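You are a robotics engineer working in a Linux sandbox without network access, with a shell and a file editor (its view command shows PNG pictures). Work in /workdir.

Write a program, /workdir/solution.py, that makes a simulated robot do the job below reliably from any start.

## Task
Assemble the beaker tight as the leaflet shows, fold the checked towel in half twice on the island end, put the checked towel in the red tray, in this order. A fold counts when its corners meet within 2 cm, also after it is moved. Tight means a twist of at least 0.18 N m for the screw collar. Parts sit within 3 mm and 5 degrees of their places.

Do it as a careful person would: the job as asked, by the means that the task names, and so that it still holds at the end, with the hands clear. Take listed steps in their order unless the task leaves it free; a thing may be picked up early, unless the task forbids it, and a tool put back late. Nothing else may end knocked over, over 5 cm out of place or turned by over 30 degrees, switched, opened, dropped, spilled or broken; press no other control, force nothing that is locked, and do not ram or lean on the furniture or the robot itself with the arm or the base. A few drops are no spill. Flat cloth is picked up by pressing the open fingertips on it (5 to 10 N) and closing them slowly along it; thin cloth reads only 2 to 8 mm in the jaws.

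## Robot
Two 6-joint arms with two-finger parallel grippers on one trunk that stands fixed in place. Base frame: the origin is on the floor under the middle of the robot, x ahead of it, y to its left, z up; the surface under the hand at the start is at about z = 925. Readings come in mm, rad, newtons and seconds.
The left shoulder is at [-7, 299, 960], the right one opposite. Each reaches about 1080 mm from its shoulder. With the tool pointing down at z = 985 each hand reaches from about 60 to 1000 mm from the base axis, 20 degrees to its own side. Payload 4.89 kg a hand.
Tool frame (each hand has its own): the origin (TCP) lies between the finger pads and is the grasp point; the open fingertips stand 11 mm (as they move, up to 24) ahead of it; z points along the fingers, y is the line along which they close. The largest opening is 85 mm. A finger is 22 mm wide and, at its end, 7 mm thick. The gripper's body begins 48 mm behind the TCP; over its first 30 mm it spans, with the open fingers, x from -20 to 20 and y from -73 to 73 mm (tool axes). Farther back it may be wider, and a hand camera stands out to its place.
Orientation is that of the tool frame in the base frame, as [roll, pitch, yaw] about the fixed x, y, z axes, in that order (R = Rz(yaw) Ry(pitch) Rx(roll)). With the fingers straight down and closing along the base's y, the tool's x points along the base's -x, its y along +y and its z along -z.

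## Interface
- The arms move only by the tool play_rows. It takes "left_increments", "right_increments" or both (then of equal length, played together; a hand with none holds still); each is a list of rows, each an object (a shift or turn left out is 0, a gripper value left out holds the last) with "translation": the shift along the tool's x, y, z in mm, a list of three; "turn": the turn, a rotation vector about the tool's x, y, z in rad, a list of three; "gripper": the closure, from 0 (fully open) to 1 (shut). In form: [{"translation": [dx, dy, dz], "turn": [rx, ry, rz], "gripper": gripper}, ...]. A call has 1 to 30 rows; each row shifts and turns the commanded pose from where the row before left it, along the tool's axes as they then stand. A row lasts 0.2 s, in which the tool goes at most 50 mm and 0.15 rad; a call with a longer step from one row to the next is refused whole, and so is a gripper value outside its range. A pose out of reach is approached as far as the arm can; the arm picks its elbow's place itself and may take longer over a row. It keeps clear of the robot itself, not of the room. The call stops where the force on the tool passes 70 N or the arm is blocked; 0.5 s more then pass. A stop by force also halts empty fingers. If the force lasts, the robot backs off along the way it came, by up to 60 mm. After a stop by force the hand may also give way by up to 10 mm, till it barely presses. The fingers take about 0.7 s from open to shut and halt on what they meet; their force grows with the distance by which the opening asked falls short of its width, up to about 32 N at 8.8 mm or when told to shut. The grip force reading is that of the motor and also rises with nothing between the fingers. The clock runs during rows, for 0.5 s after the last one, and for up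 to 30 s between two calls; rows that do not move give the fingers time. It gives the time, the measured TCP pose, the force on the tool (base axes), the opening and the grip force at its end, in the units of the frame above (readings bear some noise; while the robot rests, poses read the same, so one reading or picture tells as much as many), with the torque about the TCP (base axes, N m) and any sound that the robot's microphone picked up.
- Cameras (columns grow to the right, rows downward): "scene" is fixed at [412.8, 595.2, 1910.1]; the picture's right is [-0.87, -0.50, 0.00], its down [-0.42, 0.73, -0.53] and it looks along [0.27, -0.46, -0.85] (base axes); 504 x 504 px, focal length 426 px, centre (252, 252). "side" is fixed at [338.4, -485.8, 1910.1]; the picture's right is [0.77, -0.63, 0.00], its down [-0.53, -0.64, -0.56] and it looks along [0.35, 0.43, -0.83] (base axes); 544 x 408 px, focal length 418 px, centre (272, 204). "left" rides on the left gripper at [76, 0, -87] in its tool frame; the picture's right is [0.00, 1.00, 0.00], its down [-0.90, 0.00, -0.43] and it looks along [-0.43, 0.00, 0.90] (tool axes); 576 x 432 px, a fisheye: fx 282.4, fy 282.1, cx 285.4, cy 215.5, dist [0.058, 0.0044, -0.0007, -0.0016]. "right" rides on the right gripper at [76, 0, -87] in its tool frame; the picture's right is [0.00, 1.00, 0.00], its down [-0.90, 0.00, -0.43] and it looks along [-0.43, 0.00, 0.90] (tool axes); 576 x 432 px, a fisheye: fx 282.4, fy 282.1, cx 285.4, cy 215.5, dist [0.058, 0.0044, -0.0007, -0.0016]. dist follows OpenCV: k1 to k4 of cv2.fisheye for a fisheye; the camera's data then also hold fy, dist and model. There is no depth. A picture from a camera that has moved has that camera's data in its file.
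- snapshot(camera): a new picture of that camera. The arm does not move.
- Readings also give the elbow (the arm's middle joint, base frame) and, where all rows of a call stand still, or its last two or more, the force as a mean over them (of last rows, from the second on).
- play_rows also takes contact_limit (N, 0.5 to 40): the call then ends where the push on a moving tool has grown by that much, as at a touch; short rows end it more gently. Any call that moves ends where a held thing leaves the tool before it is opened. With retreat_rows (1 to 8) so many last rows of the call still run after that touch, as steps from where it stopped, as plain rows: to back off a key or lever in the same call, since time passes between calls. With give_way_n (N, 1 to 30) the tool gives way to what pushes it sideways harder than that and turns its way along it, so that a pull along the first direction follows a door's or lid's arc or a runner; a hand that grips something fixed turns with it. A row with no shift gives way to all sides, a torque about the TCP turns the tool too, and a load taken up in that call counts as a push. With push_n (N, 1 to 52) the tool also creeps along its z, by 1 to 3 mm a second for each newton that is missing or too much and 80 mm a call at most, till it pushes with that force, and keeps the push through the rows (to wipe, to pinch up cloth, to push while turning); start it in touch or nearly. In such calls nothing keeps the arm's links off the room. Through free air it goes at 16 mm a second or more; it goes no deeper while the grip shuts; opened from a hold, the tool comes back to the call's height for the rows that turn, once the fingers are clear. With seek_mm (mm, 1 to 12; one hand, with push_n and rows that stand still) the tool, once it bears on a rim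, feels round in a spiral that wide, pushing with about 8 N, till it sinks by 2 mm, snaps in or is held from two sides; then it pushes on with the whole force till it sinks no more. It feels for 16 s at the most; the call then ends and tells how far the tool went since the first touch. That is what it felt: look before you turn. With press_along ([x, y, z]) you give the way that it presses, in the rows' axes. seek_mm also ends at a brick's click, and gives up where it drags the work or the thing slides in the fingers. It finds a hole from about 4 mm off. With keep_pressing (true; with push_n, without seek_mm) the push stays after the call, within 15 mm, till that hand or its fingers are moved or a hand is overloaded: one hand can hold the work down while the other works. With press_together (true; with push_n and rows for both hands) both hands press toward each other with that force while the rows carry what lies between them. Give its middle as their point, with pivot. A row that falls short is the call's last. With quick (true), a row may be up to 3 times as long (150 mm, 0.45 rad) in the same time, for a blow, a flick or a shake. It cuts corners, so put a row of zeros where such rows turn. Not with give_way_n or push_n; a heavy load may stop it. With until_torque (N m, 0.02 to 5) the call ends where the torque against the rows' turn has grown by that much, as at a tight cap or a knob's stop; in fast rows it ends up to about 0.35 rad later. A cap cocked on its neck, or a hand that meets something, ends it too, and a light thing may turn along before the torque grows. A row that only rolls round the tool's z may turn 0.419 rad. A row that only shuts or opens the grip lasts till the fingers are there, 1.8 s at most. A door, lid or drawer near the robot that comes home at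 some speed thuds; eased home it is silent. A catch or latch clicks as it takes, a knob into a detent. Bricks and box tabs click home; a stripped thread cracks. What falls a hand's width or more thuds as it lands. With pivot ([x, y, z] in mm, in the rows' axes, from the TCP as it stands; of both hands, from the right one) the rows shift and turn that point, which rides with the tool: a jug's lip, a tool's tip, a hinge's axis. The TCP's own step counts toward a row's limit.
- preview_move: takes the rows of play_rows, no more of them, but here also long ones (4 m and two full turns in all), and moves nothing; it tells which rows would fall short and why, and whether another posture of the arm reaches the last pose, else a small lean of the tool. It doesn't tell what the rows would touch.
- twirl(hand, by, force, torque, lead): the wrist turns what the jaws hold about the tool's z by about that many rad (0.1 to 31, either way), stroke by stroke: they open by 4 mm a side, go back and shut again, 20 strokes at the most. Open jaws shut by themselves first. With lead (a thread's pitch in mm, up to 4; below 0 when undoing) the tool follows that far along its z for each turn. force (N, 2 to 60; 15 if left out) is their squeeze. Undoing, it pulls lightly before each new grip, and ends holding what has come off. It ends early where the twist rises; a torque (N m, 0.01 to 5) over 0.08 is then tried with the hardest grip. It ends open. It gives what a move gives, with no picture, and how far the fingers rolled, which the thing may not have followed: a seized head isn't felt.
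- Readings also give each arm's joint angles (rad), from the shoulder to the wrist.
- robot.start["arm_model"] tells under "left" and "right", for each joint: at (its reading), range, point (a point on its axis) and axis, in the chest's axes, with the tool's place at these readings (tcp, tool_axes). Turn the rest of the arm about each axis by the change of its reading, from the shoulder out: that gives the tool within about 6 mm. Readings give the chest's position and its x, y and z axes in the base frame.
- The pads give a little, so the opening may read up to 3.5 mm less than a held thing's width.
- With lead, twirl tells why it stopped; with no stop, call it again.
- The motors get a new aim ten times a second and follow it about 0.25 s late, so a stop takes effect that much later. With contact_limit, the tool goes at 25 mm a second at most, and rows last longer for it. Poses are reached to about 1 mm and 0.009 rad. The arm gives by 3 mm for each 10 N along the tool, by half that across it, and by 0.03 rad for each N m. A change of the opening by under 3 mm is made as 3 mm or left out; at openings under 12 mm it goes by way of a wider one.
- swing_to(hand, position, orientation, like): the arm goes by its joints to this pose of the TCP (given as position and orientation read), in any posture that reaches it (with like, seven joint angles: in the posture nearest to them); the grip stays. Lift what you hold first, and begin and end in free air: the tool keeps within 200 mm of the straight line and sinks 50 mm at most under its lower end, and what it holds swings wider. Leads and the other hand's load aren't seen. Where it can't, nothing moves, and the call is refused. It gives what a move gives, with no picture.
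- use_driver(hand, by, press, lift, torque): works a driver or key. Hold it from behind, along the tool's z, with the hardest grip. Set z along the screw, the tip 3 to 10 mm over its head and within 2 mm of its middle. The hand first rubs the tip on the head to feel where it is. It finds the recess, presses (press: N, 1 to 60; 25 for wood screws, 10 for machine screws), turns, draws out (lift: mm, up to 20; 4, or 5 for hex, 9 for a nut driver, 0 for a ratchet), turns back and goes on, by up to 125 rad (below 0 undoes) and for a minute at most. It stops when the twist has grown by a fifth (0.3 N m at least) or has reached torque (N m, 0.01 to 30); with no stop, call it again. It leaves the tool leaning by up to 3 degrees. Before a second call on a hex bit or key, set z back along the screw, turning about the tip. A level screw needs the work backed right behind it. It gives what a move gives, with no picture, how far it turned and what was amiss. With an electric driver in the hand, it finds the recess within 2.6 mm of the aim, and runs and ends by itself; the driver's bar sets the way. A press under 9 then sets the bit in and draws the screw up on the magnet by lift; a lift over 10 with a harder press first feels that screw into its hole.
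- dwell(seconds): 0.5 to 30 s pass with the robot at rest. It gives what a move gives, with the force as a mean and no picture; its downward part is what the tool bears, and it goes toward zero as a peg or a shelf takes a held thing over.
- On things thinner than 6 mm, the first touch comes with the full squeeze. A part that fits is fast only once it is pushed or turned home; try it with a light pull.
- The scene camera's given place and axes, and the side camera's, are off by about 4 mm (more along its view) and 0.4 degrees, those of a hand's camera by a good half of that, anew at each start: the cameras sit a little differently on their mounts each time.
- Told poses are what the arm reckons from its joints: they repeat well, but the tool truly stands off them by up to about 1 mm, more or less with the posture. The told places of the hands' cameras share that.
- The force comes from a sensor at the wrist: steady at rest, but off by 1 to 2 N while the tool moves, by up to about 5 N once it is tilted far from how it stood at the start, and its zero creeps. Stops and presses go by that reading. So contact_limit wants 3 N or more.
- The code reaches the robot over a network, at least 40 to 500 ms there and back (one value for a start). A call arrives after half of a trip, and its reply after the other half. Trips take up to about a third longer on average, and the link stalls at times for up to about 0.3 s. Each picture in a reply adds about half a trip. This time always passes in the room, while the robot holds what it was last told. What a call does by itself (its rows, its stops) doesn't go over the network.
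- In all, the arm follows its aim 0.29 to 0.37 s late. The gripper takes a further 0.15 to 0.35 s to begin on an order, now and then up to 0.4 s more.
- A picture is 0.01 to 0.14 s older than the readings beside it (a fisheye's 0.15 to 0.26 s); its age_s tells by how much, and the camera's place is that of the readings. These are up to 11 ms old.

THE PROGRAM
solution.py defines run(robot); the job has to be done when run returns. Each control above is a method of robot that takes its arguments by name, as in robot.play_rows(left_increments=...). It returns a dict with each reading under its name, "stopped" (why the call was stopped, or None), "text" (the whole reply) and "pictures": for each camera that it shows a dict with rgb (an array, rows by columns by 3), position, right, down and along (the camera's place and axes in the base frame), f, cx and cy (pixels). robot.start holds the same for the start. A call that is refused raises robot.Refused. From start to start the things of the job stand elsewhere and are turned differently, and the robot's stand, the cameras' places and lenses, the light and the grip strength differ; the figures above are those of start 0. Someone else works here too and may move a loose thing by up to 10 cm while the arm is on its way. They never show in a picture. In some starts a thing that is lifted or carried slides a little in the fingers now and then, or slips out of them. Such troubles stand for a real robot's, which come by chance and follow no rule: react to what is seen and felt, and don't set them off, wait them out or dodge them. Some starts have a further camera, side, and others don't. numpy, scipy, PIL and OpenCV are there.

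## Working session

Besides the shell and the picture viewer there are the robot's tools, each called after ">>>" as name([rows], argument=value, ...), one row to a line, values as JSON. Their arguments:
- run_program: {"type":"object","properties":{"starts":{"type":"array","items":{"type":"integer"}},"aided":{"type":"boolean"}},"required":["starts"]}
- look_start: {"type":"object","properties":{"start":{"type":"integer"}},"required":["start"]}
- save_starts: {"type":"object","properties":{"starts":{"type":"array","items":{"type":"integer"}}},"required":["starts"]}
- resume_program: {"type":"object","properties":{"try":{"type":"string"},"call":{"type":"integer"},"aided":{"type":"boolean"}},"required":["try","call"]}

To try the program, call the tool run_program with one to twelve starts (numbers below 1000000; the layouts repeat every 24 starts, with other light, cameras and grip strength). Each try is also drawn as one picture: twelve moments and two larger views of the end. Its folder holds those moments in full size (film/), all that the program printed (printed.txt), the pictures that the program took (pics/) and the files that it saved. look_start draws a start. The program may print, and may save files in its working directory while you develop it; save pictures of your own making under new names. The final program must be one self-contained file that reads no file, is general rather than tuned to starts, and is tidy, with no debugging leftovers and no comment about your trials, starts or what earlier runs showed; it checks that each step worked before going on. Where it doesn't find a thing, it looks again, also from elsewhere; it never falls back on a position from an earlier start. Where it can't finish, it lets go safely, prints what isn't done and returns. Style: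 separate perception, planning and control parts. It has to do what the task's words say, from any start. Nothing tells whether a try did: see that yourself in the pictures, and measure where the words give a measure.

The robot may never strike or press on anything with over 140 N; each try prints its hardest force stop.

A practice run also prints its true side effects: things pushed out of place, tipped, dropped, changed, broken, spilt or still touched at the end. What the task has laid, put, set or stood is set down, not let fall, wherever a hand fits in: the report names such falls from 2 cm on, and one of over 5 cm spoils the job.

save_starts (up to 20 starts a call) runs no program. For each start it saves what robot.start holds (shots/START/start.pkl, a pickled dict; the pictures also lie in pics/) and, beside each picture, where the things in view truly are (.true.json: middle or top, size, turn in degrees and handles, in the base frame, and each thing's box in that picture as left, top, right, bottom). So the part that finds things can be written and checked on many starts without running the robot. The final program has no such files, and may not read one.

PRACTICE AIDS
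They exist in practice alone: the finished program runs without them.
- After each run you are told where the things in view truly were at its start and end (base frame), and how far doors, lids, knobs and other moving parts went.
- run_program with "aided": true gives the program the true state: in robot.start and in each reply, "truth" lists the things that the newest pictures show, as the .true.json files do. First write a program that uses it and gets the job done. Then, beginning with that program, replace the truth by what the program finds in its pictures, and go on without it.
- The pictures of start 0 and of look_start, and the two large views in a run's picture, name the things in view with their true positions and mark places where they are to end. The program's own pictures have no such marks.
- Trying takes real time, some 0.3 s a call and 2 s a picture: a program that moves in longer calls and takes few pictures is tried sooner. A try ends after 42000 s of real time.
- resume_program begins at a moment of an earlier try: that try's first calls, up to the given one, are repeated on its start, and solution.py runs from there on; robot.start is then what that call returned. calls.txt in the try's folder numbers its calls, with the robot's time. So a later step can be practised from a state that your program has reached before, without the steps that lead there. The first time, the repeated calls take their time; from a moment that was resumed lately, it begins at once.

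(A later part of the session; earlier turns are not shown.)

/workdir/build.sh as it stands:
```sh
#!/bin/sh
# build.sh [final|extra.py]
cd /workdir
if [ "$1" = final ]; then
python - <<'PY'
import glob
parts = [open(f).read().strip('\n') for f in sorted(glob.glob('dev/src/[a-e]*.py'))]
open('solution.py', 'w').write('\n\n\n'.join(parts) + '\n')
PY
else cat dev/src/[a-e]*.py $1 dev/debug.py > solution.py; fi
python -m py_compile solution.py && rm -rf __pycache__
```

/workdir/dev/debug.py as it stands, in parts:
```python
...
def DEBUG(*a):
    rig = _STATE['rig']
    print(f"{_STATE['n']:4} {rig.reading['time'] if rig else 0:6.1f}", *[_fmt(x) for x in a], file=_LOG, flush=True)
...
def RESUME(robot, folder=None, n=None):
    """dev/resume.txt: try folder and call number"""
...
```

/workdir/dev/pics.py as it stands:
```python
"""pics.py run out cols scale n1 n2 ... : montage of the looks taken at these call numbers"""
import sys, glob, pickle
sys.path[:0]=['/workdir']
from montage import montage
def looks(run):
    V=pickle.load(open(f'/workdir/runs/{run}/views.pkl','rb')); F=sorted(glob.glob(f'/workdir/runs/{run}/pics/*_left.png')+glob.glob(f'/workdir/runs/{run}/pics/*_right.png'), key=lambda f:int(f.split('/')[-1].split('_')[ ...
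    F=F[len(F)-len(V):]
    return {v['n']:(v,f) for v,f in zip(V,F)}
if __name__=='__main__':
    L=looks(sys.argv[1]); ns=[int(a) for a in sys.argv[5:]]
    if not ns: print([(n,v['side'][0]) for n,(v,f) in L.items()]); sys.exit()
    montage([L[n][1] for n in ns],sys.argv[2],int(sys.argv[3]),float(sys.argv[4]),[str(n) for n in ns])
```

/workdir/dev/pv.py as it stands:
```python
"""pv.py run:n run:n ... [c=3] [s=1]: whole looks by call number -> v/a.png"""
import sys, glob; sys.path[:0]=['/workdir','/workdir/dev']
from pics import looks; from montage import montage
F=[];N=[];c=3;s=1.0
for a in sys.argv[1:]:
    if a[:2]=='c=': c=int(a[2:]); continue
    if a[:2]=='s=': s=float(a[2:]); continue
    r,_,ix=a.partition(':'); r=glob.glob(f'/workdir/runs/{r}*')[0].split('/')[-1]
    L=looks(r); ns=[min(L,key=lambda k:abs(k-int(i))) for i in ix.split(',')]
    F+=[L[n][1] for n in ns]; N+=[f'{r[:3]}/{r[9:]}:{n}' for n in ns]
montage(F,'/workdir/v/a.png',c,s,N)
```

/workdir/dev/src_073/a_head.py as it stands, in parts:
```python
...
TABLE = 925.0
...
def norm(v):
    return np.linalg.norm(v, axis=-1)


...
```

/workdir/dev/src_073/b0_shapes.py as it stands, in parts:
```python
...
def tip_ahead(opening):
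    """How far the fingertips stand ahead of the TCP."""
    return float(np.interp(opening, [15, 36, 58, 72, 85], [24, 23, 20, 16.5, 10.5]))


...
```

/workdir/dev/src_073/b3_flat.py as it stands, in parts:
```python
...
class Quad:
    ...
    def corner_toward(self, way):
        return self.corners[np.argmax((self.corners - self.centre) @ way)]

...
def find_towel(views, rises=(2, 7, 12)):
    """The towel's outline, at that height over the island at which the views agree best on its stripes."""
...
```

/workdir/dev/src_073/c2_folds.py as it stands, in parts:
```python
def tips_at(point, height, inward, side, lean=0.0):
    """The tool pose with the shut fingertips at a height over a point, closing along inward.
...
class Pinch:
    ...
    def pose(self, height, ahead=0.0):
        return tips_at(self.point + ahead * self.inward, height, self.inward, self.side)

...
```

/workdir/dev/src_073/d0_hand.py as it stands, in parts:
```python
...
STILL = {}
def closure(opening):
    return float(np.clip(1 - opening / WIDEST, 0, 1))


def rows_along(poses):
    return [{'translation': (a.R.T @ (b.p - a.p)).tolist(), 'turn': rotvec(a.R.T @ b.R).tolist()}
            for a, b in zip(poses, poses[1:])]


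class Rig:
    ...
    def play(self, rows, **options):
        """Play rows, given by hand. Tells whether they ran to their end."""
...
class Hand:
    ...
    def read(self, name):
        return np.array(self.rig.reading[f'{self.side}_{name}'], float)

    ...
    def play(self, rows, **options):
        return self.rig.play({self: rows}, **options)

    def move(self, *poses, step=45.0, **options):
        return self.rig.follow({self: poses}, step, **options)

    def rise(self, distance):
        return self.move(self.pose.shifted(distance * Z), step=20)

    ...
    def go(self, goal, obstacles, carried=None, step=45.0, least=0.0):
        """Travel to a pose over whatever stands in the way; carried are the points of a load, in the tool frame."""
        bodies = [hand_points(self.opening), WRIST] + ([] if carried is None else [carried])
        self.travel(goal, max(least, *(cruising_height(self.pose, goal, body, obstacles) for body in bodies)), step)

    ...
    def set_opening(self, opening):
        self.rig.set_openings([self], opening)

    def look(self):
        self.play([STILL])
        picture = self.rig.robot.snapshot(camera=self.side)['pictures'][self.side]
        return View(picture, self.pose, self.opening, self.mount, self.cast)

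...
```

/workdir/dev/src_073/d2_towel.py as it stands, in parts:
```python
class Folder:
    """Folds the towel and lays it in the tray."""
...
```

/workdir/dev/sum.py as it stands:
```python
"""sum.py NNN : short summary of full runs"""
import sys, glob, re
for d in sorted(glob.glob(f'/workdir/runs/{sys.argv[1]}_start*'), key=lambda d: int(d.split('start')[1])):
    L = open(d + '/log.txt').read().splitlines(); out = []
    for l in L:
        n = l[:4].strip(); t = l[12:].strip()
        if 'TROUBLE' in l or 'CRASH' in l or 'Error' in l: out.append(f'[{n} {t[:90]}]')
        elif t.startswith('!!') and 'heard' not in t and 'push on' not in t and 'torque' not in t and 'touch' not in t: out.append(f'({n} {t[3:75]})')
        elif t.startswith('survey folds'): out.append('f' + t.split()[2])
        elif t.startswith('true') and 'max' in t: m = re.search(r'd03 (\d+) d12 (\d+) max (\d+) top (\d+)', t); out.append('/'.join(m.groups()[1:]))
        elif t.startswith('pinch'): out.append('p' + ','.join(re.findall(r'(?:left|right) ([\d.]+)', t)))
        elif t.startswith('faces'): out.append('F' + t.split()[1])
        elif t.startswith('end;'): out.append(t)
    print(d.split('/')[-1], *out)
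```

>>> run_program(starts=[24,25,26,27,28,29,30,31,32,33,34,35], aided=true)

```text
start 24: the program ran to its end; ended at 289 s after 143 calls; force stops 0; side effects: none; picture: runs/085_start24/film.png
truly, at the start (base frame, mm): beaker cup middle [552.0, -256.0, 990.0], turned 13.0 degrees; handle ring middle [827.0, -219.0, 958.0], turned -179.0 degrees; spout middle [670.0, -317.0, 957.0], turned 119.0 degrees; screw collar middle [589.0, -374.0, 948.0], turned -77.0 degrees; spout cover middle [766.0, -387.0, 959.0], turned -73.0 degrees; checked towel middle [700.0, 63.0, 926.0], its own corners [[551.0, 268.0, 926.0], [550.0, -144.0, 926.0], [850.0, -144.0, 926.0], [848.0, 267.0, 926.0]], 100% lying open; island end top [640.0, -62.0, 925.0], turned -90.0 degrees; tray top [630.0, 393.0, 929.0], turned -87.0 degrees; red tray middle [630.0, 393.0, 942.0], turned -87.0 degrees
truly, at the end (base frame, mm): beaker cup middle [552.0, -256.0, 990.0], turned 13.0 degrees; handle ring middle [827.0, -219.0, 958.0], turned -179.0 degrees; spout middle [670.0, -317.0, 957.0], turned 119.0 degrees; screw collar middle [589.0, -374.0, 948.0], turned -77.0 degrees; spout cover middle [766.0, -387.0, 959.0], turned -73.0 degrees; checked towel middle [618.0, 402.0, 932.0], its own corners [[515.0, 464.0, 932.0], [518.0, 465.0, 933.0], [519.0, 463.0, 943.0], [517.0, 466.0, 930.0]], 26% lying open; island end top [640.0, -62.0, 925.0], turned -90.0 degrees; tray top [630.0, 393.0, 929.0], turned -87.0 degrees; red tray middle [630.0, 393.0, 942.0], turned -87.0 degrees; orange t-shirt middle [661.0, -539.0, 955.0], its own corners (two of the hem, then the upper outer ends) [[629.0, -550.0, 934.0], [655.0, -557.0, 926.0], [719.0, -625.0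, 926.0], [634.0, -439.0, 927.0]], the middle of its top edge [705.0, -522.0, 927.0], 21% lying open; drying board middle [700.0, -283.0, 957.0], turned -90.0 degrees
truly, parts that move: island second drawer slides from 0 (shut) to 428 (open) mm: 0 at the start, 0 to 0 on the way, 0 at the end
true [517, 466, 930] [[-2, -2, 2], [1, -1, 3], [2, -3, 13]] d03 3 d12 10 max 13 top 946.0

start 25: the program ran to its end; ended at 574 s after 246 calls; force stops 0; side effects: none; picture: runs/085_start25/film.png
truly, at the start (base frame, mm): beaker cup middle [633.0, -244.0, 990.0], turned -81.0 degrees; handle ring middle [885.0, -337.0, 970.0], turned -91.0 degrees; spout middle [777.0, -244.0, 957.0], turned -126.0 degrees; screw collar middle [641.0, -393.0, 948.0], turned 57.0 degrees; spout cover middle [766.0, -412.0, 959.0], turned -13.0 degrees; checked towel middle [726.0, 17.0, 926.0], its own corners [[574.0, 220.0, 926.0], [579.0, -192.0, 926.0], [879.0, -188.0, 926.0], [871.0, 224.0, 926.0]], 100% lying open; island end top [690.0, -113.0, 925.0], turned -90.0 degrees; tray top [693.0, 371.0, 929.0], turned -90.0 degrees
truly, at the end (base frame, mm): beaker cup middle [559.0, -362.0, 953.0], turned 94.0 degrees; handle ring middle [885.0, -337.0, 970.0], turned -91.0 degrees; spout middle [777.0, -244.0, 957.0], turned -126.0 degrees; screw collar middle [641.0, -393.0, 948.0], turned 57.0 degrees; spout cover middle [766.0, -412.0, 959.0], turned -13.0 degrees; checked towel middle [682.0, 378.0, 932.0], its own corners [[586.0, 447.0, 931.0], [582.0, 444.0, 935.0], [592.0, 445.0, 942.0], [587.0, 449.0, 930.0]], 27% lying open; island end top [690.0, -113.0, 925.0], turned -90.0 degrees; tray top [693.0, 371.0, 929.0], turned -90.0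 degrees; red tray middle [693.0, 371.0, 942.0], turned -90.0 degrees; beaker leaflet middle [1037.0, 256.0, 1058.0], turned -96.0 degrees; orange t-shirt middle [711.0, -589.0, 955.0], its own corners (two of the hem, then the upper outer ends) [[679.0, -600.0, 934.0], [705.0, -607.0, 926.0], [769.0, -675.0, 926.0], [684.0, -489.0, 927.0]], the middle of its top edge [755.0, -572.0, 927.0], 21% lying open
truly, parts that move: island top drawer slides from 0 (shut) to 428 (open) mm: 0 at the start, 0 to 0 on the way, 0 at the end; island second drawer slides from 0 (shut) to 428 (open) mm: 0 at the start, 0 to 0 on the way, 0 at the end
true [587, 449, 930] [[-1, -2, 1], [-5, -5, 5], [5, -4, 12]] d03 2 d12 12 max 14 top 947.0

start 26: the program ran to its end; ended at 341 s after 143 calls; force stops 0; side effects: none; picture: runs/085_start26/film.png
truly, at the start (base frame, mm): beaker cup middle [589.0, -241.0, 990.0], turned 102.0 degrees; handle ring middle [820.0, -274.0, 958.0], turned 19.0 degrees; spout middle [700.0, -142.0, 957.0], turned 26.0 degrees; screw collar middle [556.0, -338.0, 944.0], turned 118.0 degrees; spout cover middle [672.0, -257.0, 959.0], turned 10.0 degrees; checked towel middle [676.0, 121.0, 926.0], its own corners [[536.0, 332.0, 926.0], [517.0, -79.0, 926.0], [817.0, -92.0, 926.0], [833.0, 319.0, 926.0]], 100% lying open; island end top [640.0, -13.0, 925.0], turned -90.0 degrees; tray top [672.0, 436.0, 929.0], turned -93.0 degrees
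truly, at the end (base frame, mm): beaker cup middle [589.0, -241.0, 990.0], turned 102.0 degrees; handle ring middle [820.0, -274.0, 958.0], turned 19.0 degrees; spout middle [700.0, -142.0, 957.0], turned 26.0 degrees; screw collar middle [556.0, -338.0, 944.0], turned 118.0 degrees; spout cover middle [672.0, -257.0, 959.0], turned 10.0 degrees; checked towel middle [662.0, 442.0, 933.0], its own corners [[569.0, 514.0, 932.0], [569.0, 516.0, 933.0], [570.0, 513.0, 941.0], [570.0, 517.0, 930.0]], 26% lying open; island end top [640.0, -13.0, 925.0], turned -90.0 degrees; tray top [672.0, 436.0, 929.0], turned -93.0 degrees; red tray middle [672.0, 436.0, 942.0], turned -93.0 degrees; orange t-shirt middle [661.0, -489.0, 955.0], its own corners (two of the hem, then the upper outer ends) [[629.0, -500.0, 934.0], [655.0, -507.0, 926.0], [719.0, -575.0, 926.0], [634.0, -389.0, 927.0]], the middle of its top edge [705.0, -472.0, 927.0], 21% lying open; beaker leaflet middle [982.0, 344.0, 1058.0], turned -88.0 degrees
truly, parts that move: island top drawer slides from 0 (shut) to 428 (open) mm: 0 at the start, 0 to 0 on the way, 0 at the end; island second drawer slides from 0 (shut) to 428 (open) mm: 0 at the start, 0 to 0 on the way, 0 at the end
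true [570, 517, 930] [[-1, -3, 2], [-1, -1, 3], [0, -4, 11]] d03 4 d12 9 max 12 top 947.0

start 27: the program ran to its end; ended at 296 s after 141 calls; force stops 0; side effects: none; picture: runs/085_start27/film.png
truly, at the start (base frame, mm): beaker cup middle [692.0, -198.0, 990.0], turned -141.0 degrees; handle ring middle [934.0, -303.0, 958.0], turned -25.0 degrees; spout middle [805.0, -150.0, 957.0], turned 168.0 degrees; screw collar middle [685.0, -284.0, 948.0], turned -92.0 degrees; spout cover middle [763.0, -282.0, 959.0], turned 178.0 degrees; checked towel middle [821.0, 110.0, 926.0], its own corners [[669.0, 314.0, 926.0], [673.0, -98.0, 926.0], [973.0, -95.0, 926.0], [967.0, 317.0, 926.0]], 100% lying open; island end top [740.0, -12.0, 925.0], turned -90.0 degrees; tray top [805.0, 443.0, 929.0], turned -91.0 degrees
truly, at the end (base frame, mm): beaker cup middle [700.0, -195.0, 990.0], turned -159.0 degrees; handle ring middle [934.0, -303.0, 958.0], turned -25.0 degrees; spout middle [805.0, -150.0, 957.0], turned 168.0 degrees; screw collar middle [685.0, -284.0, 948.0], turned -92.0 degrees; spout cover middle [763.0, -282.0, 959.0], turned 178.0 degrees; checked towel middle [785.0, 454.0, 932.0], its own corners [[691.0, 530.0, 932.0], [690.0, 525.0, 933.0], [703.0, 518.0, 941.0], [691.0, 534.0, 930.0]], 26% lying open; island end top [740.0, -12.0, 925.0], turned -90.0 degrees; tray top [805.0, 443.0, 929.0], turned -91.0 degrees; red tray middle [805.0, 443.0, 942.0], turned -91.0 degrees; beaker leaflet middle [1120.0, 338.0, 1058.0], turned -90.0 degrees
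truly, parts that move: island top drawer slides from 0 (shut) to 428 (open) mm: 0 at the start, 0 to 0 on the way, 0 at the end; island second drawer slides from 0 (shut) to 428 (open) mm: 0 at the start, 0 to 0 on the way, 0 at the end
true [691, 534, 930] [[0, -4, 2], [-1, -9, 3], [12, -16, 11]] d03 4 d12 17 max 23 top 946.0

start 28: the program ran to its end; ended at 284 s after 136 calls; force stops 0; side effects: none; picture: runs/085_start28/film.png
truly, at the start (base frame, mm): beaker cup middle [638.0, -254.0, 990.0], turned 75.0 degrees; handle ring middle [885.0, -361.0, 958.0], turned -5.0 degrees; spout middle [751.0, -205.0, 957.0], turned 46.0 degrees; screw collar middle [625.0, -342.0, 948.0], turned 136.0 degrees; spout cover middle [748.0, -346.0, 959.0], turned -147.0 degrees; checked towel middle [737.0, 69.0, 926.0], its own corners [[602.0, 284.0, 926.0], [573.0, -127.0, 926.0], [872.0, -147.0, 926.0], [899.0, 263.0, 926.0]], 100% lying open; island end top [690.0, -62.0, 925.0], turned -90.0 degrees; tray top [708.0, 401.0, 929.0], turned -98.0 degrees
truly, at the end (base frame, mm): beaker cup middle [638.0, -254.0, 990.0], turned 75.0 degrees; handle ring middle [885.0, -361.0, 958.0], turned -5.0 degrees; spout middle [751.0, -205.0, 957.0], turned 46.0 degrees; screw collar middle [625.0, -342.0, 948.0], turned 136.0 degrees; spout cover middle [748.0, -346.0, 959.0], turned -147.0 degrees; checked towel middle [698.0, 408.0, 932.0], its own corners [[611.0, 490.0, 932.0], [609.0, 489.0, 933.0], [612.0, 487.0, 941.0], [611.0, 491.0, 930.0]], 26% lying open; island end top [690.0, -62.0, 925.0], turned -90.0 degrees; tray top [708.0, 401.0, 929.0], turned -98.0 degrees; red tray middle [708.0, 401.0, 942.0], turned -98.0 degrees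; beaker leaflet middle [1028.0, 285.0, 1058.0], turned -92.0 degrees; orange t-shirt middle [711.0, -539.0, 955.0], its own corners (two of the hem, then the upper outer ends) [[679.0, -550.0, 934.0], [705.0, -557.0, 926.0], [769.0, -625.0, 926.0], [684.0, -439.0, 927.0]], the middle of its top edge [755.0, -522.0, 927.0], 21% lying open
truly, parts that move: island top drawer slides from 0 (shut) to 428 (open) mm: 0 at the start, 0 to 0 on the way, 0 at the end; island second drawer slides from 0 (shut) to 428 (open) mm: 0 at the start, 0 to 0 on the way, 0 at the end
true [611, 491, 930] [[0, -1, 2], [-2, -2, 3], [1, -4, 11]] d03 2 d12 9 max 12 top 945.0

start 29: the program ran to its end; ended at 374 s after 221 calls; force stops 0; side effects: none; picture: runs/085_start29/film.png
truly, at the start (base frame, mm): beaker cup middle [600.0, -352.0, 990.0], turned 93.0 degrees; handle ring middle [904.0, -478.0, 958.0], turned -176.0 degrees; spout middle [759.0, -401.0, 957.0], turned -134.0 degrees; screw collar middle [612.0, -454.0, 948.0], turned 146.0 degrees; spout cover middle [733.0, -537.0, 959.0], turned 4.0 degrees; checked towel middle [779.0, -86.0, 926.0], its own corners [[618.0, 111.0, 926.0], [641.0, -301.0, 926.0], [940.0, -284.0, 926.0], [916.0, 127.0, 926.0]], 100% lying open; island end top [690.0, -212.0, 925.0], turned -90.0 degrees; tray top [720.0, 247.0, 929.0], turned -91.0 degrees; drying board middle [750.0, -433.0, 957.0], turned -90.0 degrees; orange t-shirt middle [711.0, -689.0, 955.0], its own corners (two of the hem, then the upper outer ends) [[679.0, -700.0, 934.0], [705.0, -707.0, 926.0], [769.0, -775.0, 926.0], [684.0, -589.0, 927.0]], the middle of its top edge [755.0, -672.0, 927.0], 21% lying open
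truly, at the end (base frame, mm): beaker cup middle [497.0, -447.0, 953.0], turned -106.0 degrees; handle ring middle [904.0, -478.0, 958.0], turned -176.0 degrees; spout middle [759.0, -401.0, 957.0], turned -134.0 degrees; screw collar middle [612.0, -454.0, 948.0], turned 146.0 degrees; spout cover middle [733.0, -537.0, 959.0], turned 4.0 degrees; checked towel middle [563.0, -152.0, 928.0], its own corners [[620.0, 58.0, 928.0], [643.0, -340.0, 955.0], [639.0, -325.0, 939.0], [620.0, 56.0, 926.0]], 51% lying open; island end top [690.0, -212.0, 925.0], turned -90.0 degrees; tray top [720.0, 247.0, 929.0], turned -91.0 degrees; drying board middle [750.0, -433.0, 957.0], turned -90.0 degrees; orange t-shirt middle [711.0, -689.0, 955.0], its own corners (two of the hem, then the upper outer ends) [[679.0, -700.0, 934.0], [705.0, -707.0, 926.0], [769.0, -775.0, 926.0], [684.0, -589.0, 927.0]], the middle of its top edge [755.0, -672.0, 927.0], 21% lying open
truly, parts that move: island second drawer slides from 0 (shut) to 428 (open) mm: 0 at the start, 0 to 0 on the way, 0 at the end
<run_path>.Trouble: the towel does not get folded and into the tray

start 30: the program ran to its end; ended at 332 s after 169 calls; force stops 0; side effects: none; picture: runs/085_start30/film.png
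truly, at the start (base frame, mm): beaker cup middle [556.0, -352.0, 990.0], turned 47.0 degrees; handle ring middle [859.0, -332.0, 958.0], turned 60.0 degrees; spout middle [725.0, -323.0, 957.0], turned -177.0 degrees; screw collar middle [575.0, -513.0, 948.0], turned -137.0 degrees; spout cover middle [739.0, -499.0, 959.0], turned -88.0 degrees; checked towel middle [700.0, -87.0, 926.0], its own corners [[551.0, 118.0, 926.0], [550.0, -294.0, 926.0], [850.0, -294.0, 926.0], [848.0, 117.0, 926.0]], 100% lying open; island end top [640.0, -212.0, 925.0], turned -90.0 degrees; tray top [694.0, 249.0, 929.0], turned -97.0 degrees
truly, at the end (base frame, mm): beaker cup middle [465.0, -357.0, 952.0], turned 87.0 degrees; handle ring middle [859.0, -331.0, 958.0], turned 60.0 degrees; spout middle [725.0, -323.0, 957.0], turned -177.0 degrees; screw collar middle [575.0, -513.0, 948.0], turned -137.0 degrees; spout cover middle [739.0, -498.0, 959.0], turned -88.0 degrees; checked towel middle [684.0, 255.0, 932.0], its own corners [[596.0, 331.0, 932.0], [594.0, 337.0, 933.0], [596.0, 334.0, 939.0], [596.0, 333.0, 930.0]], 27% lying open; island end top [640.0, -212.0, 925.0], turned -90.0 degrees; tray top [694.0, 249.0, 929.0], turned -97.0 degrees; red tray middle [694.0, 249.0, 942.0], turned -97.0 degrees; beaker leaflet middle [1016.0, 152.0, 1058.0], turned -92.0 degrees; drying board middle [708.0, -422.0, 957.0], turned -90.0 degrees
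truly, parts that move: island top drawer slides from 0 (shut) to 428 (open) mm: 0 at the start, 0 to 0 on the way, 0 at the end; island second drawer slides from 0 (shut) to 428 (open) mm: 0 at the start, 0 to 0 on the way, 0 at the end
true [596, 333, 930] [[0, -2, 2], [-2, 4, 3], [0, 1, 9]] d03 3 d12 7 max 9 top 945.0

start 31: the program ran to its end; ended at 603 s after 321 calls; force stops 0; side effects: none; picture: runs/085_start31/film.png
truly, at the start (base frame, mm): beaker cup middle [653.0, -242.0, 990.0], turned 0.0 degrees; handle ring middle [911.0, -266.0, 949.0], turned -10.0 degrees; spout middle [780.0, -261.0, 957.0], turned -98.0 degrees; screw collar middle [640.0, -374.0, 948.0], turned -32.0 degrees; spout cover middle [765.0, -437.0, 959.0], turned -152.0 degrees; checked towel middle [800.0, 13.0, 926.0], its own corners [[651.0, 217.0, 926.0], [650.0, -194.0, 926.0], [950.0, -194.0, 926.0], [948.0, 217.0, 926.0]], 100% lying open; island end top [740.0, -113.0, 925.0], turned -90.0 degrees; tray top [695.0, 359.0, 929.0], turned -85.0 degrees; red tray middle [695.0, 359.0, 942.0], turned -85.0 degrees
truly, at the end (base frame, mm): beaker cup middle [567.0, -320.0, 953.0], turned -92.0 degrees; handle ring middle [911.0, -266.0, 949.0], turned -10.0 degrees; spout middle [781.0, -260.0, 957.0], turned -98.0 degrees; screw collar middle [640.0, -374.0, 948.0], turned -32.0 degrees; spout cover middle [765.0, -437.0, 959.0], turned -152.0 degrees; checked towel middle [686.0, 356.0, 935.0], its own corners [[591.0, 418.0, 932.0], [563.0, 393.0, 930.0], [598.0, 413.0, 944.0], [592.0, 420.0, 930.0]], 27% lying open; island end top [740.0, -113.0, 925.0], turned -90.0 degrees; tray top [695.0, 359.0, 929.0], turned -85.0 degrees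; red tray middle [695.0, 359.0, 942.0], turned -85.0 degrees
truly, parts that move: island top drawer slides from 0 (shut) to 428 (open) mm: 0 at the start, 0 to 0 on the way, 0 at the end; island second drawer slides from 0 (shut) to 428 (open) mm: 0 at the start, 0 to 0 on the way, 0 at the end
true [592, 420, 930] [[-1, -2, 2], [-29, -27, 0], [6, -7, 14]] d03 3 d12 43 max 43 top 968.0

start 32: the program ran to its end; ended at 310 s after 139 calls; force stops 0; side effects: none; picture: runs/085_start32/film.png
truly, at the start (base frame, mm): beaker cup middle [671.0, -261.0, 990.0], turned -177.0 degrees; handle ring middle [888.0, -185.0, 942.0], turned 158.0 degrees; spout middle [772.0, -281.0, 957.0], turned -79.0 degrees; screw collar middle [670.0, -353.0, 948.0], turned -114.0 degrees; spout cover middle [779.0, -432.0, 959.0], turned 139.0 degrees; checked towel middle [800.0, 13.0, 926.0], its own corners [[651.0, 218.0, 926.0], [650.0, -194.0, 926.0], [950.0, -194.0, 926.0], [948.0, 217.0, 926.0]], 100% lying open; island end top [740.0, -112.0, 925.0], turned -90.0 degrees; tray top [718.0, 354.0, 929.0], turned -88.0 degrees
truly, at the end (base frame, mm): beaker cup middle [668.0, -254.0, 990.0], turned 176.0 degrees; handle ring middle [851.0, -190.0, 941.0], turned -174.0 degrees; spout middle [772.0, -281.0, 957.0], turned -79.0 degrees; screw collar middle [670.0, -353.0, 948.0], turned -114.0 degrees; spout cover middle [779.0, -432.0, 959.0], turned 139.0 degrees; checked towel middle [704.0, 364.0, 932.0], its own corners [[607.0, 433.0, 932.0], [609.0, 433.0, 933.0], [612.0, 430.0, 938.0], [606.0, 436.0, 930.0]], 27% lying open; island end top [740.0, -112.0, 925.0], turned -90.0 degrees; tray top [718.0, 354.0, 929.0], turned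 -88.0 degrees; red tray middle [718.0, 354.0, 942.0], turned -88.0 degrees
true [606, 436, 930] [[1, -3, 2], [3, -3, 3], [6, -6, 8]] d03 4 d12 7 max 12 top 945.0

start 33: the program ran to its end; ended at 306 s after 149 calls; force stops 0; side effects: none; picture: runs/085_start33/film.png
truly, at the start (base frame, mm): beaker cup middle [603.0, -184.0, 990.0], turned 162.0 degrees; handle ring middle [797.0, -356.0, 949.0], turned 12.0 degrees; spout middle [604.0, -383.0, 957.0], turned -58.0 degrees; screw collar middle [596.0, -299.0, 948.0], turned -18.0 degrees; spout cover middle [807.0, -214.0, 959.0], turned -42.0 degrees; checked towel middle [696.0, 77.0, 926.0], its own corners [[549.0, 284.0, 926.0], [543.0, -127.0, 926.0], [843.0, -132.0, 926.0], [847.0, 280.0, 926.0]], 100% lying open; island end top [640.0, -62.0, 925.0], turned -90.0 degrees; tray top [675.0, 408.0, 929.0], turned -96.0 degrees
truly, at the end (base frame, mm): beaker cup middle [605.0, -187.0, 990.0], turned 170.0 degrees; handle ring middle [797.0, -356.0, 949.0], turned 12.0 degrees; spout middle [604.0, -383.0, 957.0], turned -58.0 degrees; screw collar middle [596.0, -299.0, 948.0], turned -18.0 degrees; spout cover middle [807.0, -214.0, 959.0], turned -42.0 degrees; checked towel middle [659.0, 417.0, 932.0], its own corners [[569.0, 494.0, 932.0], [573.0, 495.0, 933.0], [572.0, 493.0, 938.0], [569.0, 497.0, 930.0]], 26% lying open; island end top [640.0, -62.0, 925.0], turned -90.0 degrees; tray top [675.0, 408.0, 929.0], turned -96.0 degrees; red tray middle [675.0, 408.0, 942.0], turned -96.0 degrees; orange t-shirt middle [661.0, -539.0, 955.0], its own corners (two of the hem, then the upper outer ends) [[629.0, -550.0, 934.0], [655.0, -557.0, 926.0], [719.0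, -625.0, 926.0], [634.0, -439.0, 927.0]], the middle of its top edge [705.0, -522.0, 927.0], 21% lying open; beaker leaflet middle [960.0, 278.0, 1058.0], turned -88.0 degrees; drying board middle [680.0, -276.0, 957.0], turned -91.0 degrees
truly, parts that move: island top drawer slides from 0 (shut) to 428 (open) mm: 0 at the start, 0 to 0 on the way, 0 at the end; island second drawer slides from 0 (shut) to 428 (open) mm: 0 at the start, 0 to 0 on the way, 0 at the end
true [569, 497, 930] [[0, -3, 2], [4, -2, 3], [3, -4, 8]] d03 4 d12 5 max 9 top 945.0

start 34: the program ran to its end; ended at 314 s after 156 calls; force stops 0; side effects: none; picture: runs/085_start34/film.png
truly, at the start (base frame, mm): beaker cup middle [734.0, -408.0, 990.0], turned 115.0 degrees; handle ring middle [908.0, -355.0, 958.0], turned -156.0 degrees; spout middle [750.0, -325.0, 957.0], turned -4.0 degrees; screw collar middle [612.0, -415.0, 948.0], turned 87.0 degrees; spout cover middle [582.0, -520.0, 955.0], turned -68.0 degrees; checked towel middle [750.0, -87.0, 926.0], its own corners [[601.0, 117.0, 926.0], [600.0, -294.0, 926.0], [900.0, -294.0, 926.0], [898.0, 117.0, 926.0]], 100% lying open; island end top [690.0, -212.0, 925.0], turned -90.0 degrees; tray top [623.0, 261.0, 929.0], turned -86.0 degrees; red tray middle [623.0, 261.0, 942.0], turned -86.0 degrees
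truly, at the end (base frame, mm): beaker cup middle [734.0, -408.0, 990.0], turned 115.0 degrees; handle ring middle [908.0, -355.0, 958.0], turned -156.0 degrees; spout middle [750.0, -325.0, 957.0], turned -4.0 degrees; screw collar middle [612.0, -415.0, 948.0], turned 87.0 degrees; spout cover middle [582.0, -520.0, 955.0], turned -68.0 degrees; checked towel middle [612.0, 273.0, 932.0], its own corners [[507.0, 331.0, 932.0], [507.0, 330.0, 933.0], [509.0, 329.0, 942.0], [507.0, 332.0, 930.0]], 26% lying open; island end top [690.0, -212.0, 925.0], turned -90.0 degrees; tray top [623.0, 261.0, 929.0], turned -86.0 degrees; red tray middle [623.0, 261.0, 942.0], turned -86.0 degrees
truly, parts that move: island top drawer slides from 0 (shut) to 428 (open) mm: 0 at the start, 0 to 0 on the way, 0 at the end; island second drawer slides from 0 (shut) to 428 (open) mm: 0 at the start, 0 to 0 on the way, 0 at the end
true [507, 332, 930] [[0, -1, 2], [0, -2, 3], [2, -3, 12]] d03 2 d12 9 max 13 top 946.0

start 35: the program ran to its end; ended at 317 s after 143 calls; force stops 0; side effects: none; picture: runs/085_start35/film.png
truly, at the start (base frame, mm): beaker cup middle [709.0, -280.0, 990.0], turned -162.0 degrees; handle ring middle [875.0, -289.0, 964.0], turned 109.0 degrees; spout middle [801.0, -417.0, 957.0], turned -172.0 degrees; screw collar middle [609.0, -366.0, 948.0], turned -18.0 degrees; spout cover middle [612.0, -276.0, 959.0], turned -163.0 degrees; checked towel middle [716.0, 29.0, 926.0], its own corners [[569.0, 236.0, 926.0], [564.0, -176.0, 926.0], [863.0, -179.0, 926.0], [867.0, 232.0, 926.0]], 99% lying open; island end top [690.0, -112.0, 925.0], turned -90.0 degrees; tray top [682.0, 350.0, 929.0], turned -86.0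 degrees
truly, at the end (base frame, mm): beaker cup middle [709.0, -280.0, 990.0], turned -162.0 degrees; handle ring middle [875.0, -289.0, 964.0], turned 109.0 degrees; spout middle [801.0, -417.0, 957.0], turned -172.0 degrees; screw collar middle [609.0, -366.0, 948.0], turned -18.0 degrees; spout cover middle [612.0, -276.0, 959.0], turned -163.0 degrees; checked towel middle [667.0, 361.0, 932.0], its own corners [[568.0, 424.0, 932.0], [567.0, 423.0, 933.0], [567.0, 423.0, 941.0], [567.0, 425.0, 930.0]], 26% lying open; island end top [690.0, -112.0, 925.0], turned -90.0 degrees; tray top [681.0, 353.0, 929.0], turned -87.0 degrees; red tray middle [681.0, 353.0, 942.0], turned -87.0 degrees; beaker leaflet middle [1031.0, 239.0, 1058.0], turned -91.0 degrees; orange t-shirt middle [711.0, -589.0, 955.0], its own corners (two of the hem, then the upper outer ends) [[679.0, -600.0, 934.0], [705.0, -607.0, 926.0], [769.0, -675.0, 926.0], [684.0, -489.0, 927.0]], the middle of its top edge [755.0, -572.0, 927.0], 21% lying open
truly, parts that move: island top drawer slides from 0 (shut) to 428 (open) mm: 0 at the start, 0 to 0 on the way, 0 at the end; island second drawer slides from 0 (shut) to 428 (open) mm: 0 at the start, 0 to 0 on the way, 0 at the end
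true [567, 425, 930] [[1, -1, 2], [0, -2, 3], [0, -2, 11]] d03 2 d12 8 max 11 top 946.0
```

```bash
cd /workdir && python dev/sum.py 085 | cut -c1-520; echo; grep -A30 "survey folds 1" runs/085_start27/log.txt | cut -c1-220 | head -32
```

```text
085_start24 f0 300/509/939 p3.50,4.00 f1 10/418/935 p8.00 f2 4/7/941 (123 stopped in row 17 (left hand): the held thing left the tool; the command) F6.10 f2 10/13/946 end; real s 606.98
085_start25 f0 300/509/939 p3.30,3.30 f1 12/419/937 p3.30 [76 TROUBLE in carry the fingers do not hold the towel well] f1 14/416/944 p7.30 [101 TROUBLE in carry the fingers do not hold the towel well] f1 9/416/954 p3.60 [130 TROUBLE in carry the fingers do not hold the towel well] f1 10/415/955 p5.60 [154 TROUBLE in carry the fingers do not hold the towel well] f1 6/416/944 p7.60 f2 8/11/944 (215 stopped in row 3 (left hand): the held thing left the tool; the commande) F5.30 f2 12/14/947 end; real s 1072.32
085_start26 f0 300/509/939 p3.60,3.20 f1 11/416/936 p4.80 f2 10/12/943 F6.00 f2 9/12/947 end; real s 677.12
085_start27 f0 300/510/939 p3.60,2.40 f1 11/418/936 p6.70 f2 28/30/948 F6.70 f2 17/23/946 end; real s 639.91
085_start28 f0 300/509/938 p3.20,3.60 f1 13/417/939 p6.80 f2 6/9/941 (104 stopped in row 3 (left hand): the held thing left the tool; the commande) (116 stopped in row 17 (left hand): the held thing left the tool; the command) F6.00 f2 9/12/945 end; real s 597.64
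085_start29 f0 299/510/939 p3.60,4.50 f1 12/418/937 p3.10 [76 TROUBLE in carry the fingers do not hold the towel well] f1 10/411/944 p3.10 [104 TROUBLE in carry the fingers do not hold the towel well] f1 22/400/960 [121 TROUBLE in pinch the towel is not where it was] f1 22/400/960 [137 TROUBLE in pinch the towel is not where it was] f1 22/400/960 [153 TROUBLE in pinch the towel is not where it was] f1 22/400/960 [169 TROUBLE in pinch the towel is not where it was] f1 22/400/960 [185 TROUBLE in pinch the towel is no
085_start30 f0 300/509/939 p0.00,3.40 [45 TROUBLE in carry the fingers do not hold the towel well] f0 300/513/933 p3.40,4.60 f1 9/416/934 p6.10 f2 21/22/948 F6.50 f2 7/9/945 end; real s 649.62
085_start31 f0 300/508/939 p0.00,3.60 [41 TROUBLE in carry the fingers do not hold the towel well] f0 300/513/935 p0.00,4.40 [78 TROUBLE in carry the fingers do not hold the towel well] f0 299/513/934 p0.00,4.40 [113 TROUBLE in carry the fingers do not hold the towel well] f0 300/513/934 p3.60,4.00 f1 13/417/937 p3.60 [182 TROUBLE in carry the fingers do not hold the towel well] f1 26/413/945 p3.60 [207 TROUBLE in carry the fingers do not hold the towel well] f1 38/412/963 p7.60 [232 TROUBLE in carry the fingers do
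085_start32 f0 300/509/939 p3.20,3.20 f1 11/417/936 p4.90 f2 6/6/940 (107 stopped in row 3 (left hand): the held thing left the tool; the commande) F7.20 f2 7/12/945 end; real s 699.56
085_start33 f0 300/509/939 p3.50,3.50 f1 14/420/938 p5.10 f2 4/6/943 F6.70 f2 5/9/945 end; real s 650.67
085_start34 f0 300/508/939 p3.10,4.00 f1 15/418/939 p6.70 f2 4/8/942 (114 stopped in row 3 (left hand): the held thing left the tool; the commande) F6.10 f2 9/13/946 end; real s 648.66
085_start35 f0 299/509/939 p3.40,3.40 f1 11/417/937 p7.60 f2 5/9/944 (113 stopped in row 3 (left hand): the held thing left the tool; the commande) (123 stopped in row 17 (left hand): the held thing left the tool; the command) F6.10 f2 8/11/946 end; real s 640.62

  61  111.1 survey folds 1 [[527, -105], [679, -103], [665, 314], [515, 311]] size [151.1 416.6] fill 0.99 stray 0 whole True 2.00
  61  111.1     true [665, 314, 926] [[0, 1, 2], [9, -412, 10], [9, -417, 0]] d03 2 d12 11 max 418 top 936.0
  61  111.1 == CHECK towel
  67  124.3   corner [ 678.5 -103.5] -> [ 682.  -103.3] err [ 8.  -0.3  1. ]
  73  135.6 pinch left 6.70 [607.9 -61.1   1.9]
  74  137.6   carry 4.30 [606.6 -67.8  35.3]
  75  139.9   carry 4.30 [ 608.8 -127.8   34.1]
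  76  145.3   carry 4.30 [605.6  57.7 165.4]
  78  146.3   corner [673.8 245.2] -> [676.1 241.8] err [0.1 2.8 1. ]
  79  152.3   carry 4.30 [605.8 191.3  13.5]
  90  173.5   tray [300.2 210.9] err [-7.8 -4.7]
  90  173.5 survey folds 2 [[528, 30], [680, 30], [669, 241], [521, 237]] size [149.8 209.6] fill 1.00 stray 0 whole True 7.00
  90  173.5     true [676, 239, 926] [[0, 1, 2], [-6, 3, 4], [-11, -18, 22]] d03 2 d12 28 max 30 top 948.0
  90  173.5 == CHECK towel
  98  191.0 edge 372.50
 101  198.7   towel 2 [[528, 31], [679, 31], [671, 242], [528, 237]] size [146.6 208.3] fill 0.99 stray 0 whole True
 109  219.2   slide [601.5 135.4 935.5] [458.5   5.  935.5]
 112  222.8   towel 2 [[418, -116], [590, -3], [510, 126], [337, 4]] size [209.1 148.2] fill 0.98 stray 0 whole False
 112  222.8 at edge 371.00 [336.9   3.7 933. ] true [338, 11, 916] [[-2, -1, 2], [-1, -5, 4], [16, -1, 29]] d03 3 d12 30 max 33 top 945.0
 121  249.6 faces 6.70 [ 0.7 -0.3  5.4]
 122  251.9   carry 4.30 [367.6   3.3  28. ]
 123  258.0   carry 4.30 [558.5   3.5 292.9]
 127  267.0   tray [294. 210.] err [-2. -2.]
 129  277.0   carry 4.30 [724.8 495.1  16.3]
 138  292.6   tray [288.9 211.2] err [-2.  -2.3]
 141  296.0   towel 2 [[675, 384], [879, 369], [896, 513], [689, 530]] size [206.  145.9] fill 0.98 stray 0 whole True
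 141  296.0 survey folds 2 [[675, 384], [879, 369], [896, 513], [689, 530]] size [206.  145.9] fill 0.98 stray 0 whole True 11.00
 141  296.0     true [691, 534, 930] [[0, -4, 2], [-1, -9, 3], [12, -16, 11]] d03 4 d12 17 max 23 top 946.0
 141  296.0 == CHECK towel
 141  296.0 end; real s 639.91
```

```bash
cd /workdir && grep -A14 "survey folds 1" runs/085_start30/log.txt | cut -c1-200 | head -15; python dev/pv.py 085_start27:78,87,90,101,112,141 s=0.9
```

```text
  90  156.8 survey folds 1 [[425, -300], [571, -290], [563, 125], [412, 118]] size [149.  416.4] fill 1.00 stray 0 whole True 2.00
  90  156.8     true [560, 123, 926] [[1, 1, 2], [15, -410, 8], [14, -415, 0]] d03 2 d12 9 max 416 top 934.0
  90  156.8 == CHECK towel
  96  168.6   corner [ 571.1 -289.8] -> [ 580.3 -291.3] err [6.3 0.7 1. ]
 102  179.5 pinch right 6.10 [ 500.1 -253.5    1.8]
 103  181.4   carry 5.70 [ 499. -259.   35.]
 104  183.8   carry 5.70 [ 503.7 -319.7   34.1]
 105  189.1   carry 5.70 [ 491.4 -133.6  165.4]
 107  190.0   corner [551.9  56.1] -> [560.4  63.8] err [0.4 1.8 1. ]
 108  196.1   carry 6.10 [494.   22.4  12.7]
 118  213.9   tray [294.7 212.6] err [-6.7 -4.5]
 118  213.9 survey folds 2 [[419, -140], [575, -140], [566, 66], [412, 54]] size [155.3 201. ] fill 1.00 stray 3 whole True 7.00
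 118  213.9     true [560, 62, 926] [[0, 1, 1], [-2, 6, 2], [2, 1, 22]] d03 1 d12 21 max 22 top 948.0
 118  213.9 == CHECK towel
 126  228.7 edge 272.00
```

View /workdir/v/a.png

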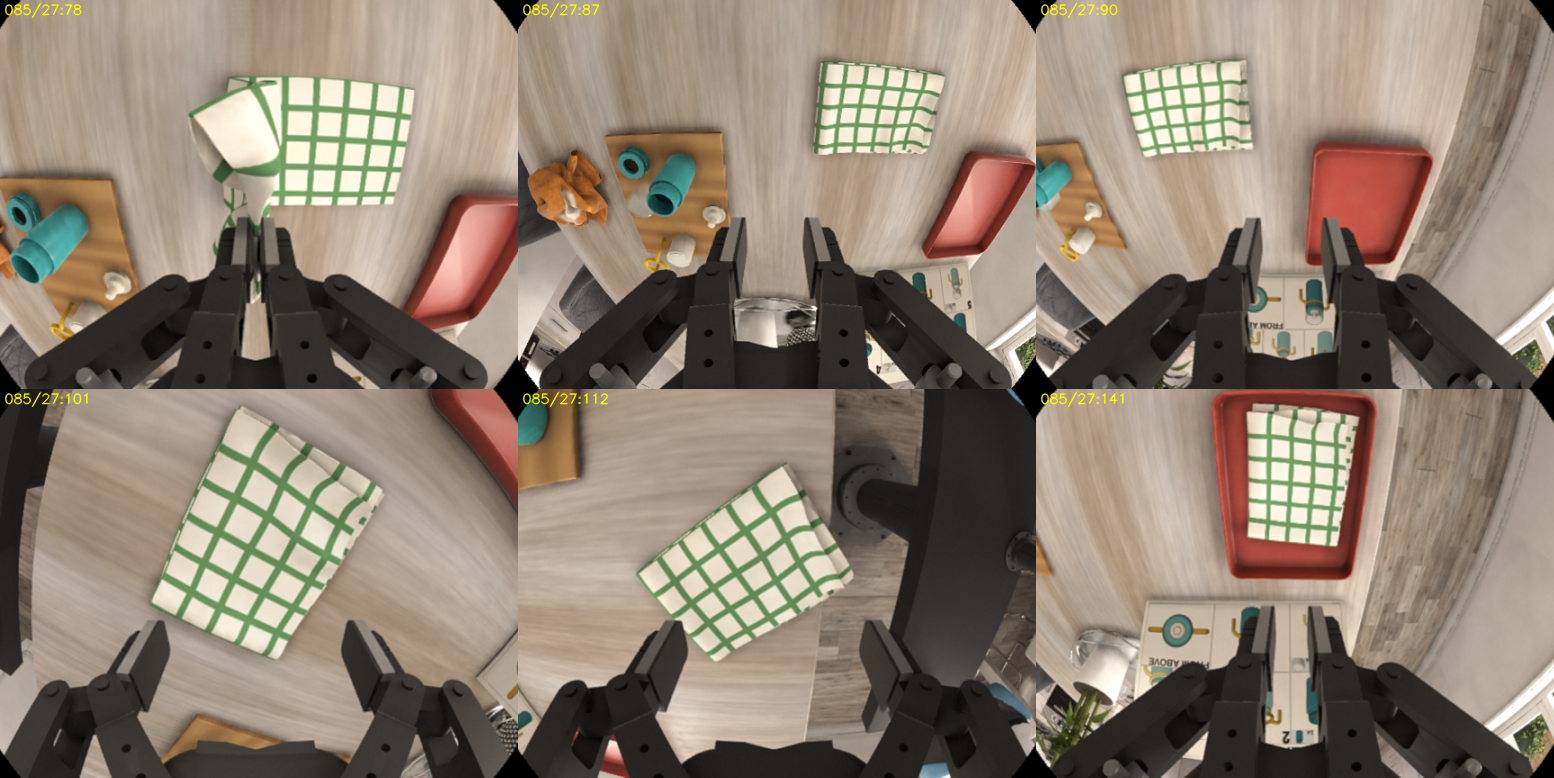

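```bash
cd /workdir; cat dev/x7.py; grep -n "def tip_ahead" -A6 dev/src/*.py; grep -n "def pointing_down" -A5 dev/src/*.py
```

```text
def run(robot):
    folder, n, code = open('/workdir/dev/queue.txt').read().split('\n', 2)
    rig, scene = RESUME(robot, folder, n)
    f, hand = Folder(rig, scene), rig.left
    def tell(tag):
        hand.look(); t = _T.get('checked towel'); c = np.array(t['own_corners'])
        gap = max(norm(c[a] - c[b]) for a, b in ((0, 1), (2, 3), (0, 3), (1, 2)))
        DEBUG(tag, hand.pose(tip_ahead(hand.opening) * Z), 'Fz', hand.read('ft_force')[2], c[3].round(), (c[:3] - c[3]).round().astype(int).tolist(), 'gap', gap)
        return c
    exec(code, globals() | locals())
dev/src/b0_shapes.py:11:def tip_ahead(opening):
dev/src/b0_shapes.py-12-    """How far the fingertips stand ahead of the TCP."""
dev/src/b0_shapes.py-13-    return float(np.interp(opening, [15, 36, 58, 72, 85], [24, 23, 20, 16.5, 10.5]))
dev/src/b0_shapes.py-14-
dev/src/b0_shapes.py-15-
dev/src/b0_shapes.py-16-def box(xs, ys, zs):
dev/src/b0_shapes.py-17-    return np.array([[x, y, z] for x in xs for y in ys for z in zs], float)
dev/src/a_head.py:83:def pointing_down(yaw=0.0, pitch=0.0):
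dev/src/a_head.py-84-    """Tool axes with the camera behind the fingers as seen along yaw, and the fingers pitched forward."""
dev/src/a_head.py-85-    return turned(yaw * Z) @ turned(-pitch * Y) @ np.diag([-1.0, 1.0, -1.0])
dev/src/a_head.py-86-
```

```bash
cd /workdir && cat > dev/lab3.py <<'EOF'
def state(tag):
    hand.look(); C = np.array(_T['checked towel']['own_corners'])
    msg = f"{tag}: gap {norm(C[:, None] - C).max():.0f} {C[3].astype(int).tolist()} {(C[:3] - C[3]).astype(int).tolist()} top {_T['checked towel']['top_z'] - TABLE:.0f}"
    DEBUG(msg); print(msg); return C
def felt(tag):
    DEBUG(tag, 'w', hand.opening, 'tip', hand.pose(tip_ahead(hand.opening) * Z)[2] - TABLE, 'F', hand.read('ft_force'))
def frame():
    towel = find_towel([hand.look()])
    return towel.corner_toward(X + Y), towel.leftward, towel.forward
def iron(F, back=75, inset=25, w0=14, w1=72, push=5, slant=0.0, side=1, step=4.0):
    corner, long, short = F
    out = np.cos(slant) * long + np.sin(slant) * short
    rear = corner - inset * short - back * out
    at = lambda h, w: tips_at(rear + w / 2 * out, h - tip_ahead(0) + tip_ahead(w), out, side)
    hand.set_opening(w0); f.go(hand, at(60, w0)); hand.move(at(14, w0), step=8)
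    hand.play([STILL] * 8, push_n=push); felt('pressed')
    ws = np.linspace(w0, w1, int((w1 - w0) / step) + 1)
    rows = [dict(row, gripper=closure(w)) for row, w in zip(rows_along([at(0, w) for w in ws]), ws[1:])]
    hand.play(rows + [STILL] * 2, push_n=push); felt('spread')
    hand.rise(100)
EOF
cat > dev/x7.py <<'EOF'


def run(robot):
    import fcntl
    with open('/workdir/dev/queue.txt', 'r+') as q:
        fcntl.flock(q, fcntl.LOCK_EX)
        lines = q.read().splitlines(); line = lines[0]
        q.seek(0); q.truncate(); q.write('\n'.join(lines[1:]) + '\n')
    folder, n, code = line.split(None, 2)
    rig, scene = RESUME(robot, folder, n)
    DEBUG(line); print(line)
    G = globals(); G.update(rig=rig, scene=scene, f=Folder(rig, scene), hand=rig.left)
    exec(open('/workdir/dev/lab3.py').read(), G)
    exec(code, G)
EOF
./build.sh dev/x7.py
cat > dev/queue.txt <<'EOF'
085_start27 90 F = frame(); state('before'); iron(F); state('ironed'); iron(F); state('again'); iron(F, inset=70); state('middle')
080_start69 347 F = frame(); state('before'); iron(F); state('ironed'); iron(F); state('again'); iron(F, inset=70); state('middle')
085_start30 118 F = frame(); state('before'); iron(F); state('ironed'); iron(F); state('again'); iron(F, inset=70); state('middle')
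EOF
```

```text
(no output)
```

>>> resume_program(try="085_start27", call=90, aided=true)

```text
start 27: the program ran to its end; ended at 224 s after 28 calls; force stops 0; side effects: none; picture: runs/086_start27/film.png
truly, at the start (base frame, mm): beaker cup middle [692.0, -198.0, 990.0], turned -141.0 degrees; handle ring middle [934.0, -303.0, 958.0], turned -25.0 degrees; spout middle [805.0, -150.0, 957.0], turned 168.0 degrees; screw collar middle [685.0, -284.0, 948.0], turned -92.0 degrees; spout cover middle [763.0, -282.0, 959.0], turned 178.0 degrees; checked towel middle [821.0, 110.0, 926.0], its own corners [[669.0, 314.0, 926.0], [673.0, -98.0, 926.0], [973.0, -95.0, 926.0], [967.0, 317.0, 926.0]], 100% lying open; island end top [740.0, -12.0, 925.0], turned -90.0 degrees; tray top [805.0, 443.0, 929.0], turned -91.0 degrees
truly, at the end (base frame, mm): beaker cup middle [700.0, -195.0, 990.0], turned -159.0 degrees; handle ring middle [934.0, -303.0, 958.0], turned -25.0 degrees; spout middle [805.0, -150.0, 957.0], turned 168.0 degrees; screw collar middle [685.0, -284.0, 948.0], turned -92.0 degrees; spout cover middle [763.0, -282.0, 959.0], turned 178.0 degrees; checked towel middle [608.0, 181.0, 929.0], its own corners [[676.0, 284.0, 928.0], [673.0, 286.0, 928.0], [666.0, 282.0, 938.0], [676.0, 283.0, 926.0]], 26% lying open; island end top [740.0, -12.0, 925.0], turned -90.0 degrees; tray top [805.0, 443.0, 929.0], turned -91.0 degrees; red tray middle [805.0, 443.0, 942.0], turned -91.0 degrees; island top drawer middle [805.0, 336.0, 764.0], slid to 0.0 (shut 0.0, open 428.0); drying board middle [792.0, -232.0, 957.0], turned -92.0 degrees
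truly, parts that move: island top drawer slides from 0 (shut) to 428 (open) mm: 0 at the start, 0 to 0 on the way, 0 at the end; island second drawer slides from 0 (shut) to 428 (open) mm: 0 at the start, 0 to 0 on the way, 0 at the end
085_start27 90 F = frame(); state('before'); iron(F); state('ironed'); iron(F); state('again'); iron(F, inset=70); state('middle')
before: gap 30 [676, 239, 926] [[0, 1, 2], [-6, 3, 4], [-11, -18, 22]] top 23
ironed: gap 14 [674, 255, 926] [[0, 1, 2], [-3, 3, 2], [-2, -7, 12]] top 17
again: gap 12 [674, 267, 926] [[0, 2, 2], [-3, 3, 2], [-2, -6, 10]] top 17
middle: gap 16 [676, 283, 926] [[0, 1, 2], [-3, 3, 2], [-10, -1, 12]] top 17
```

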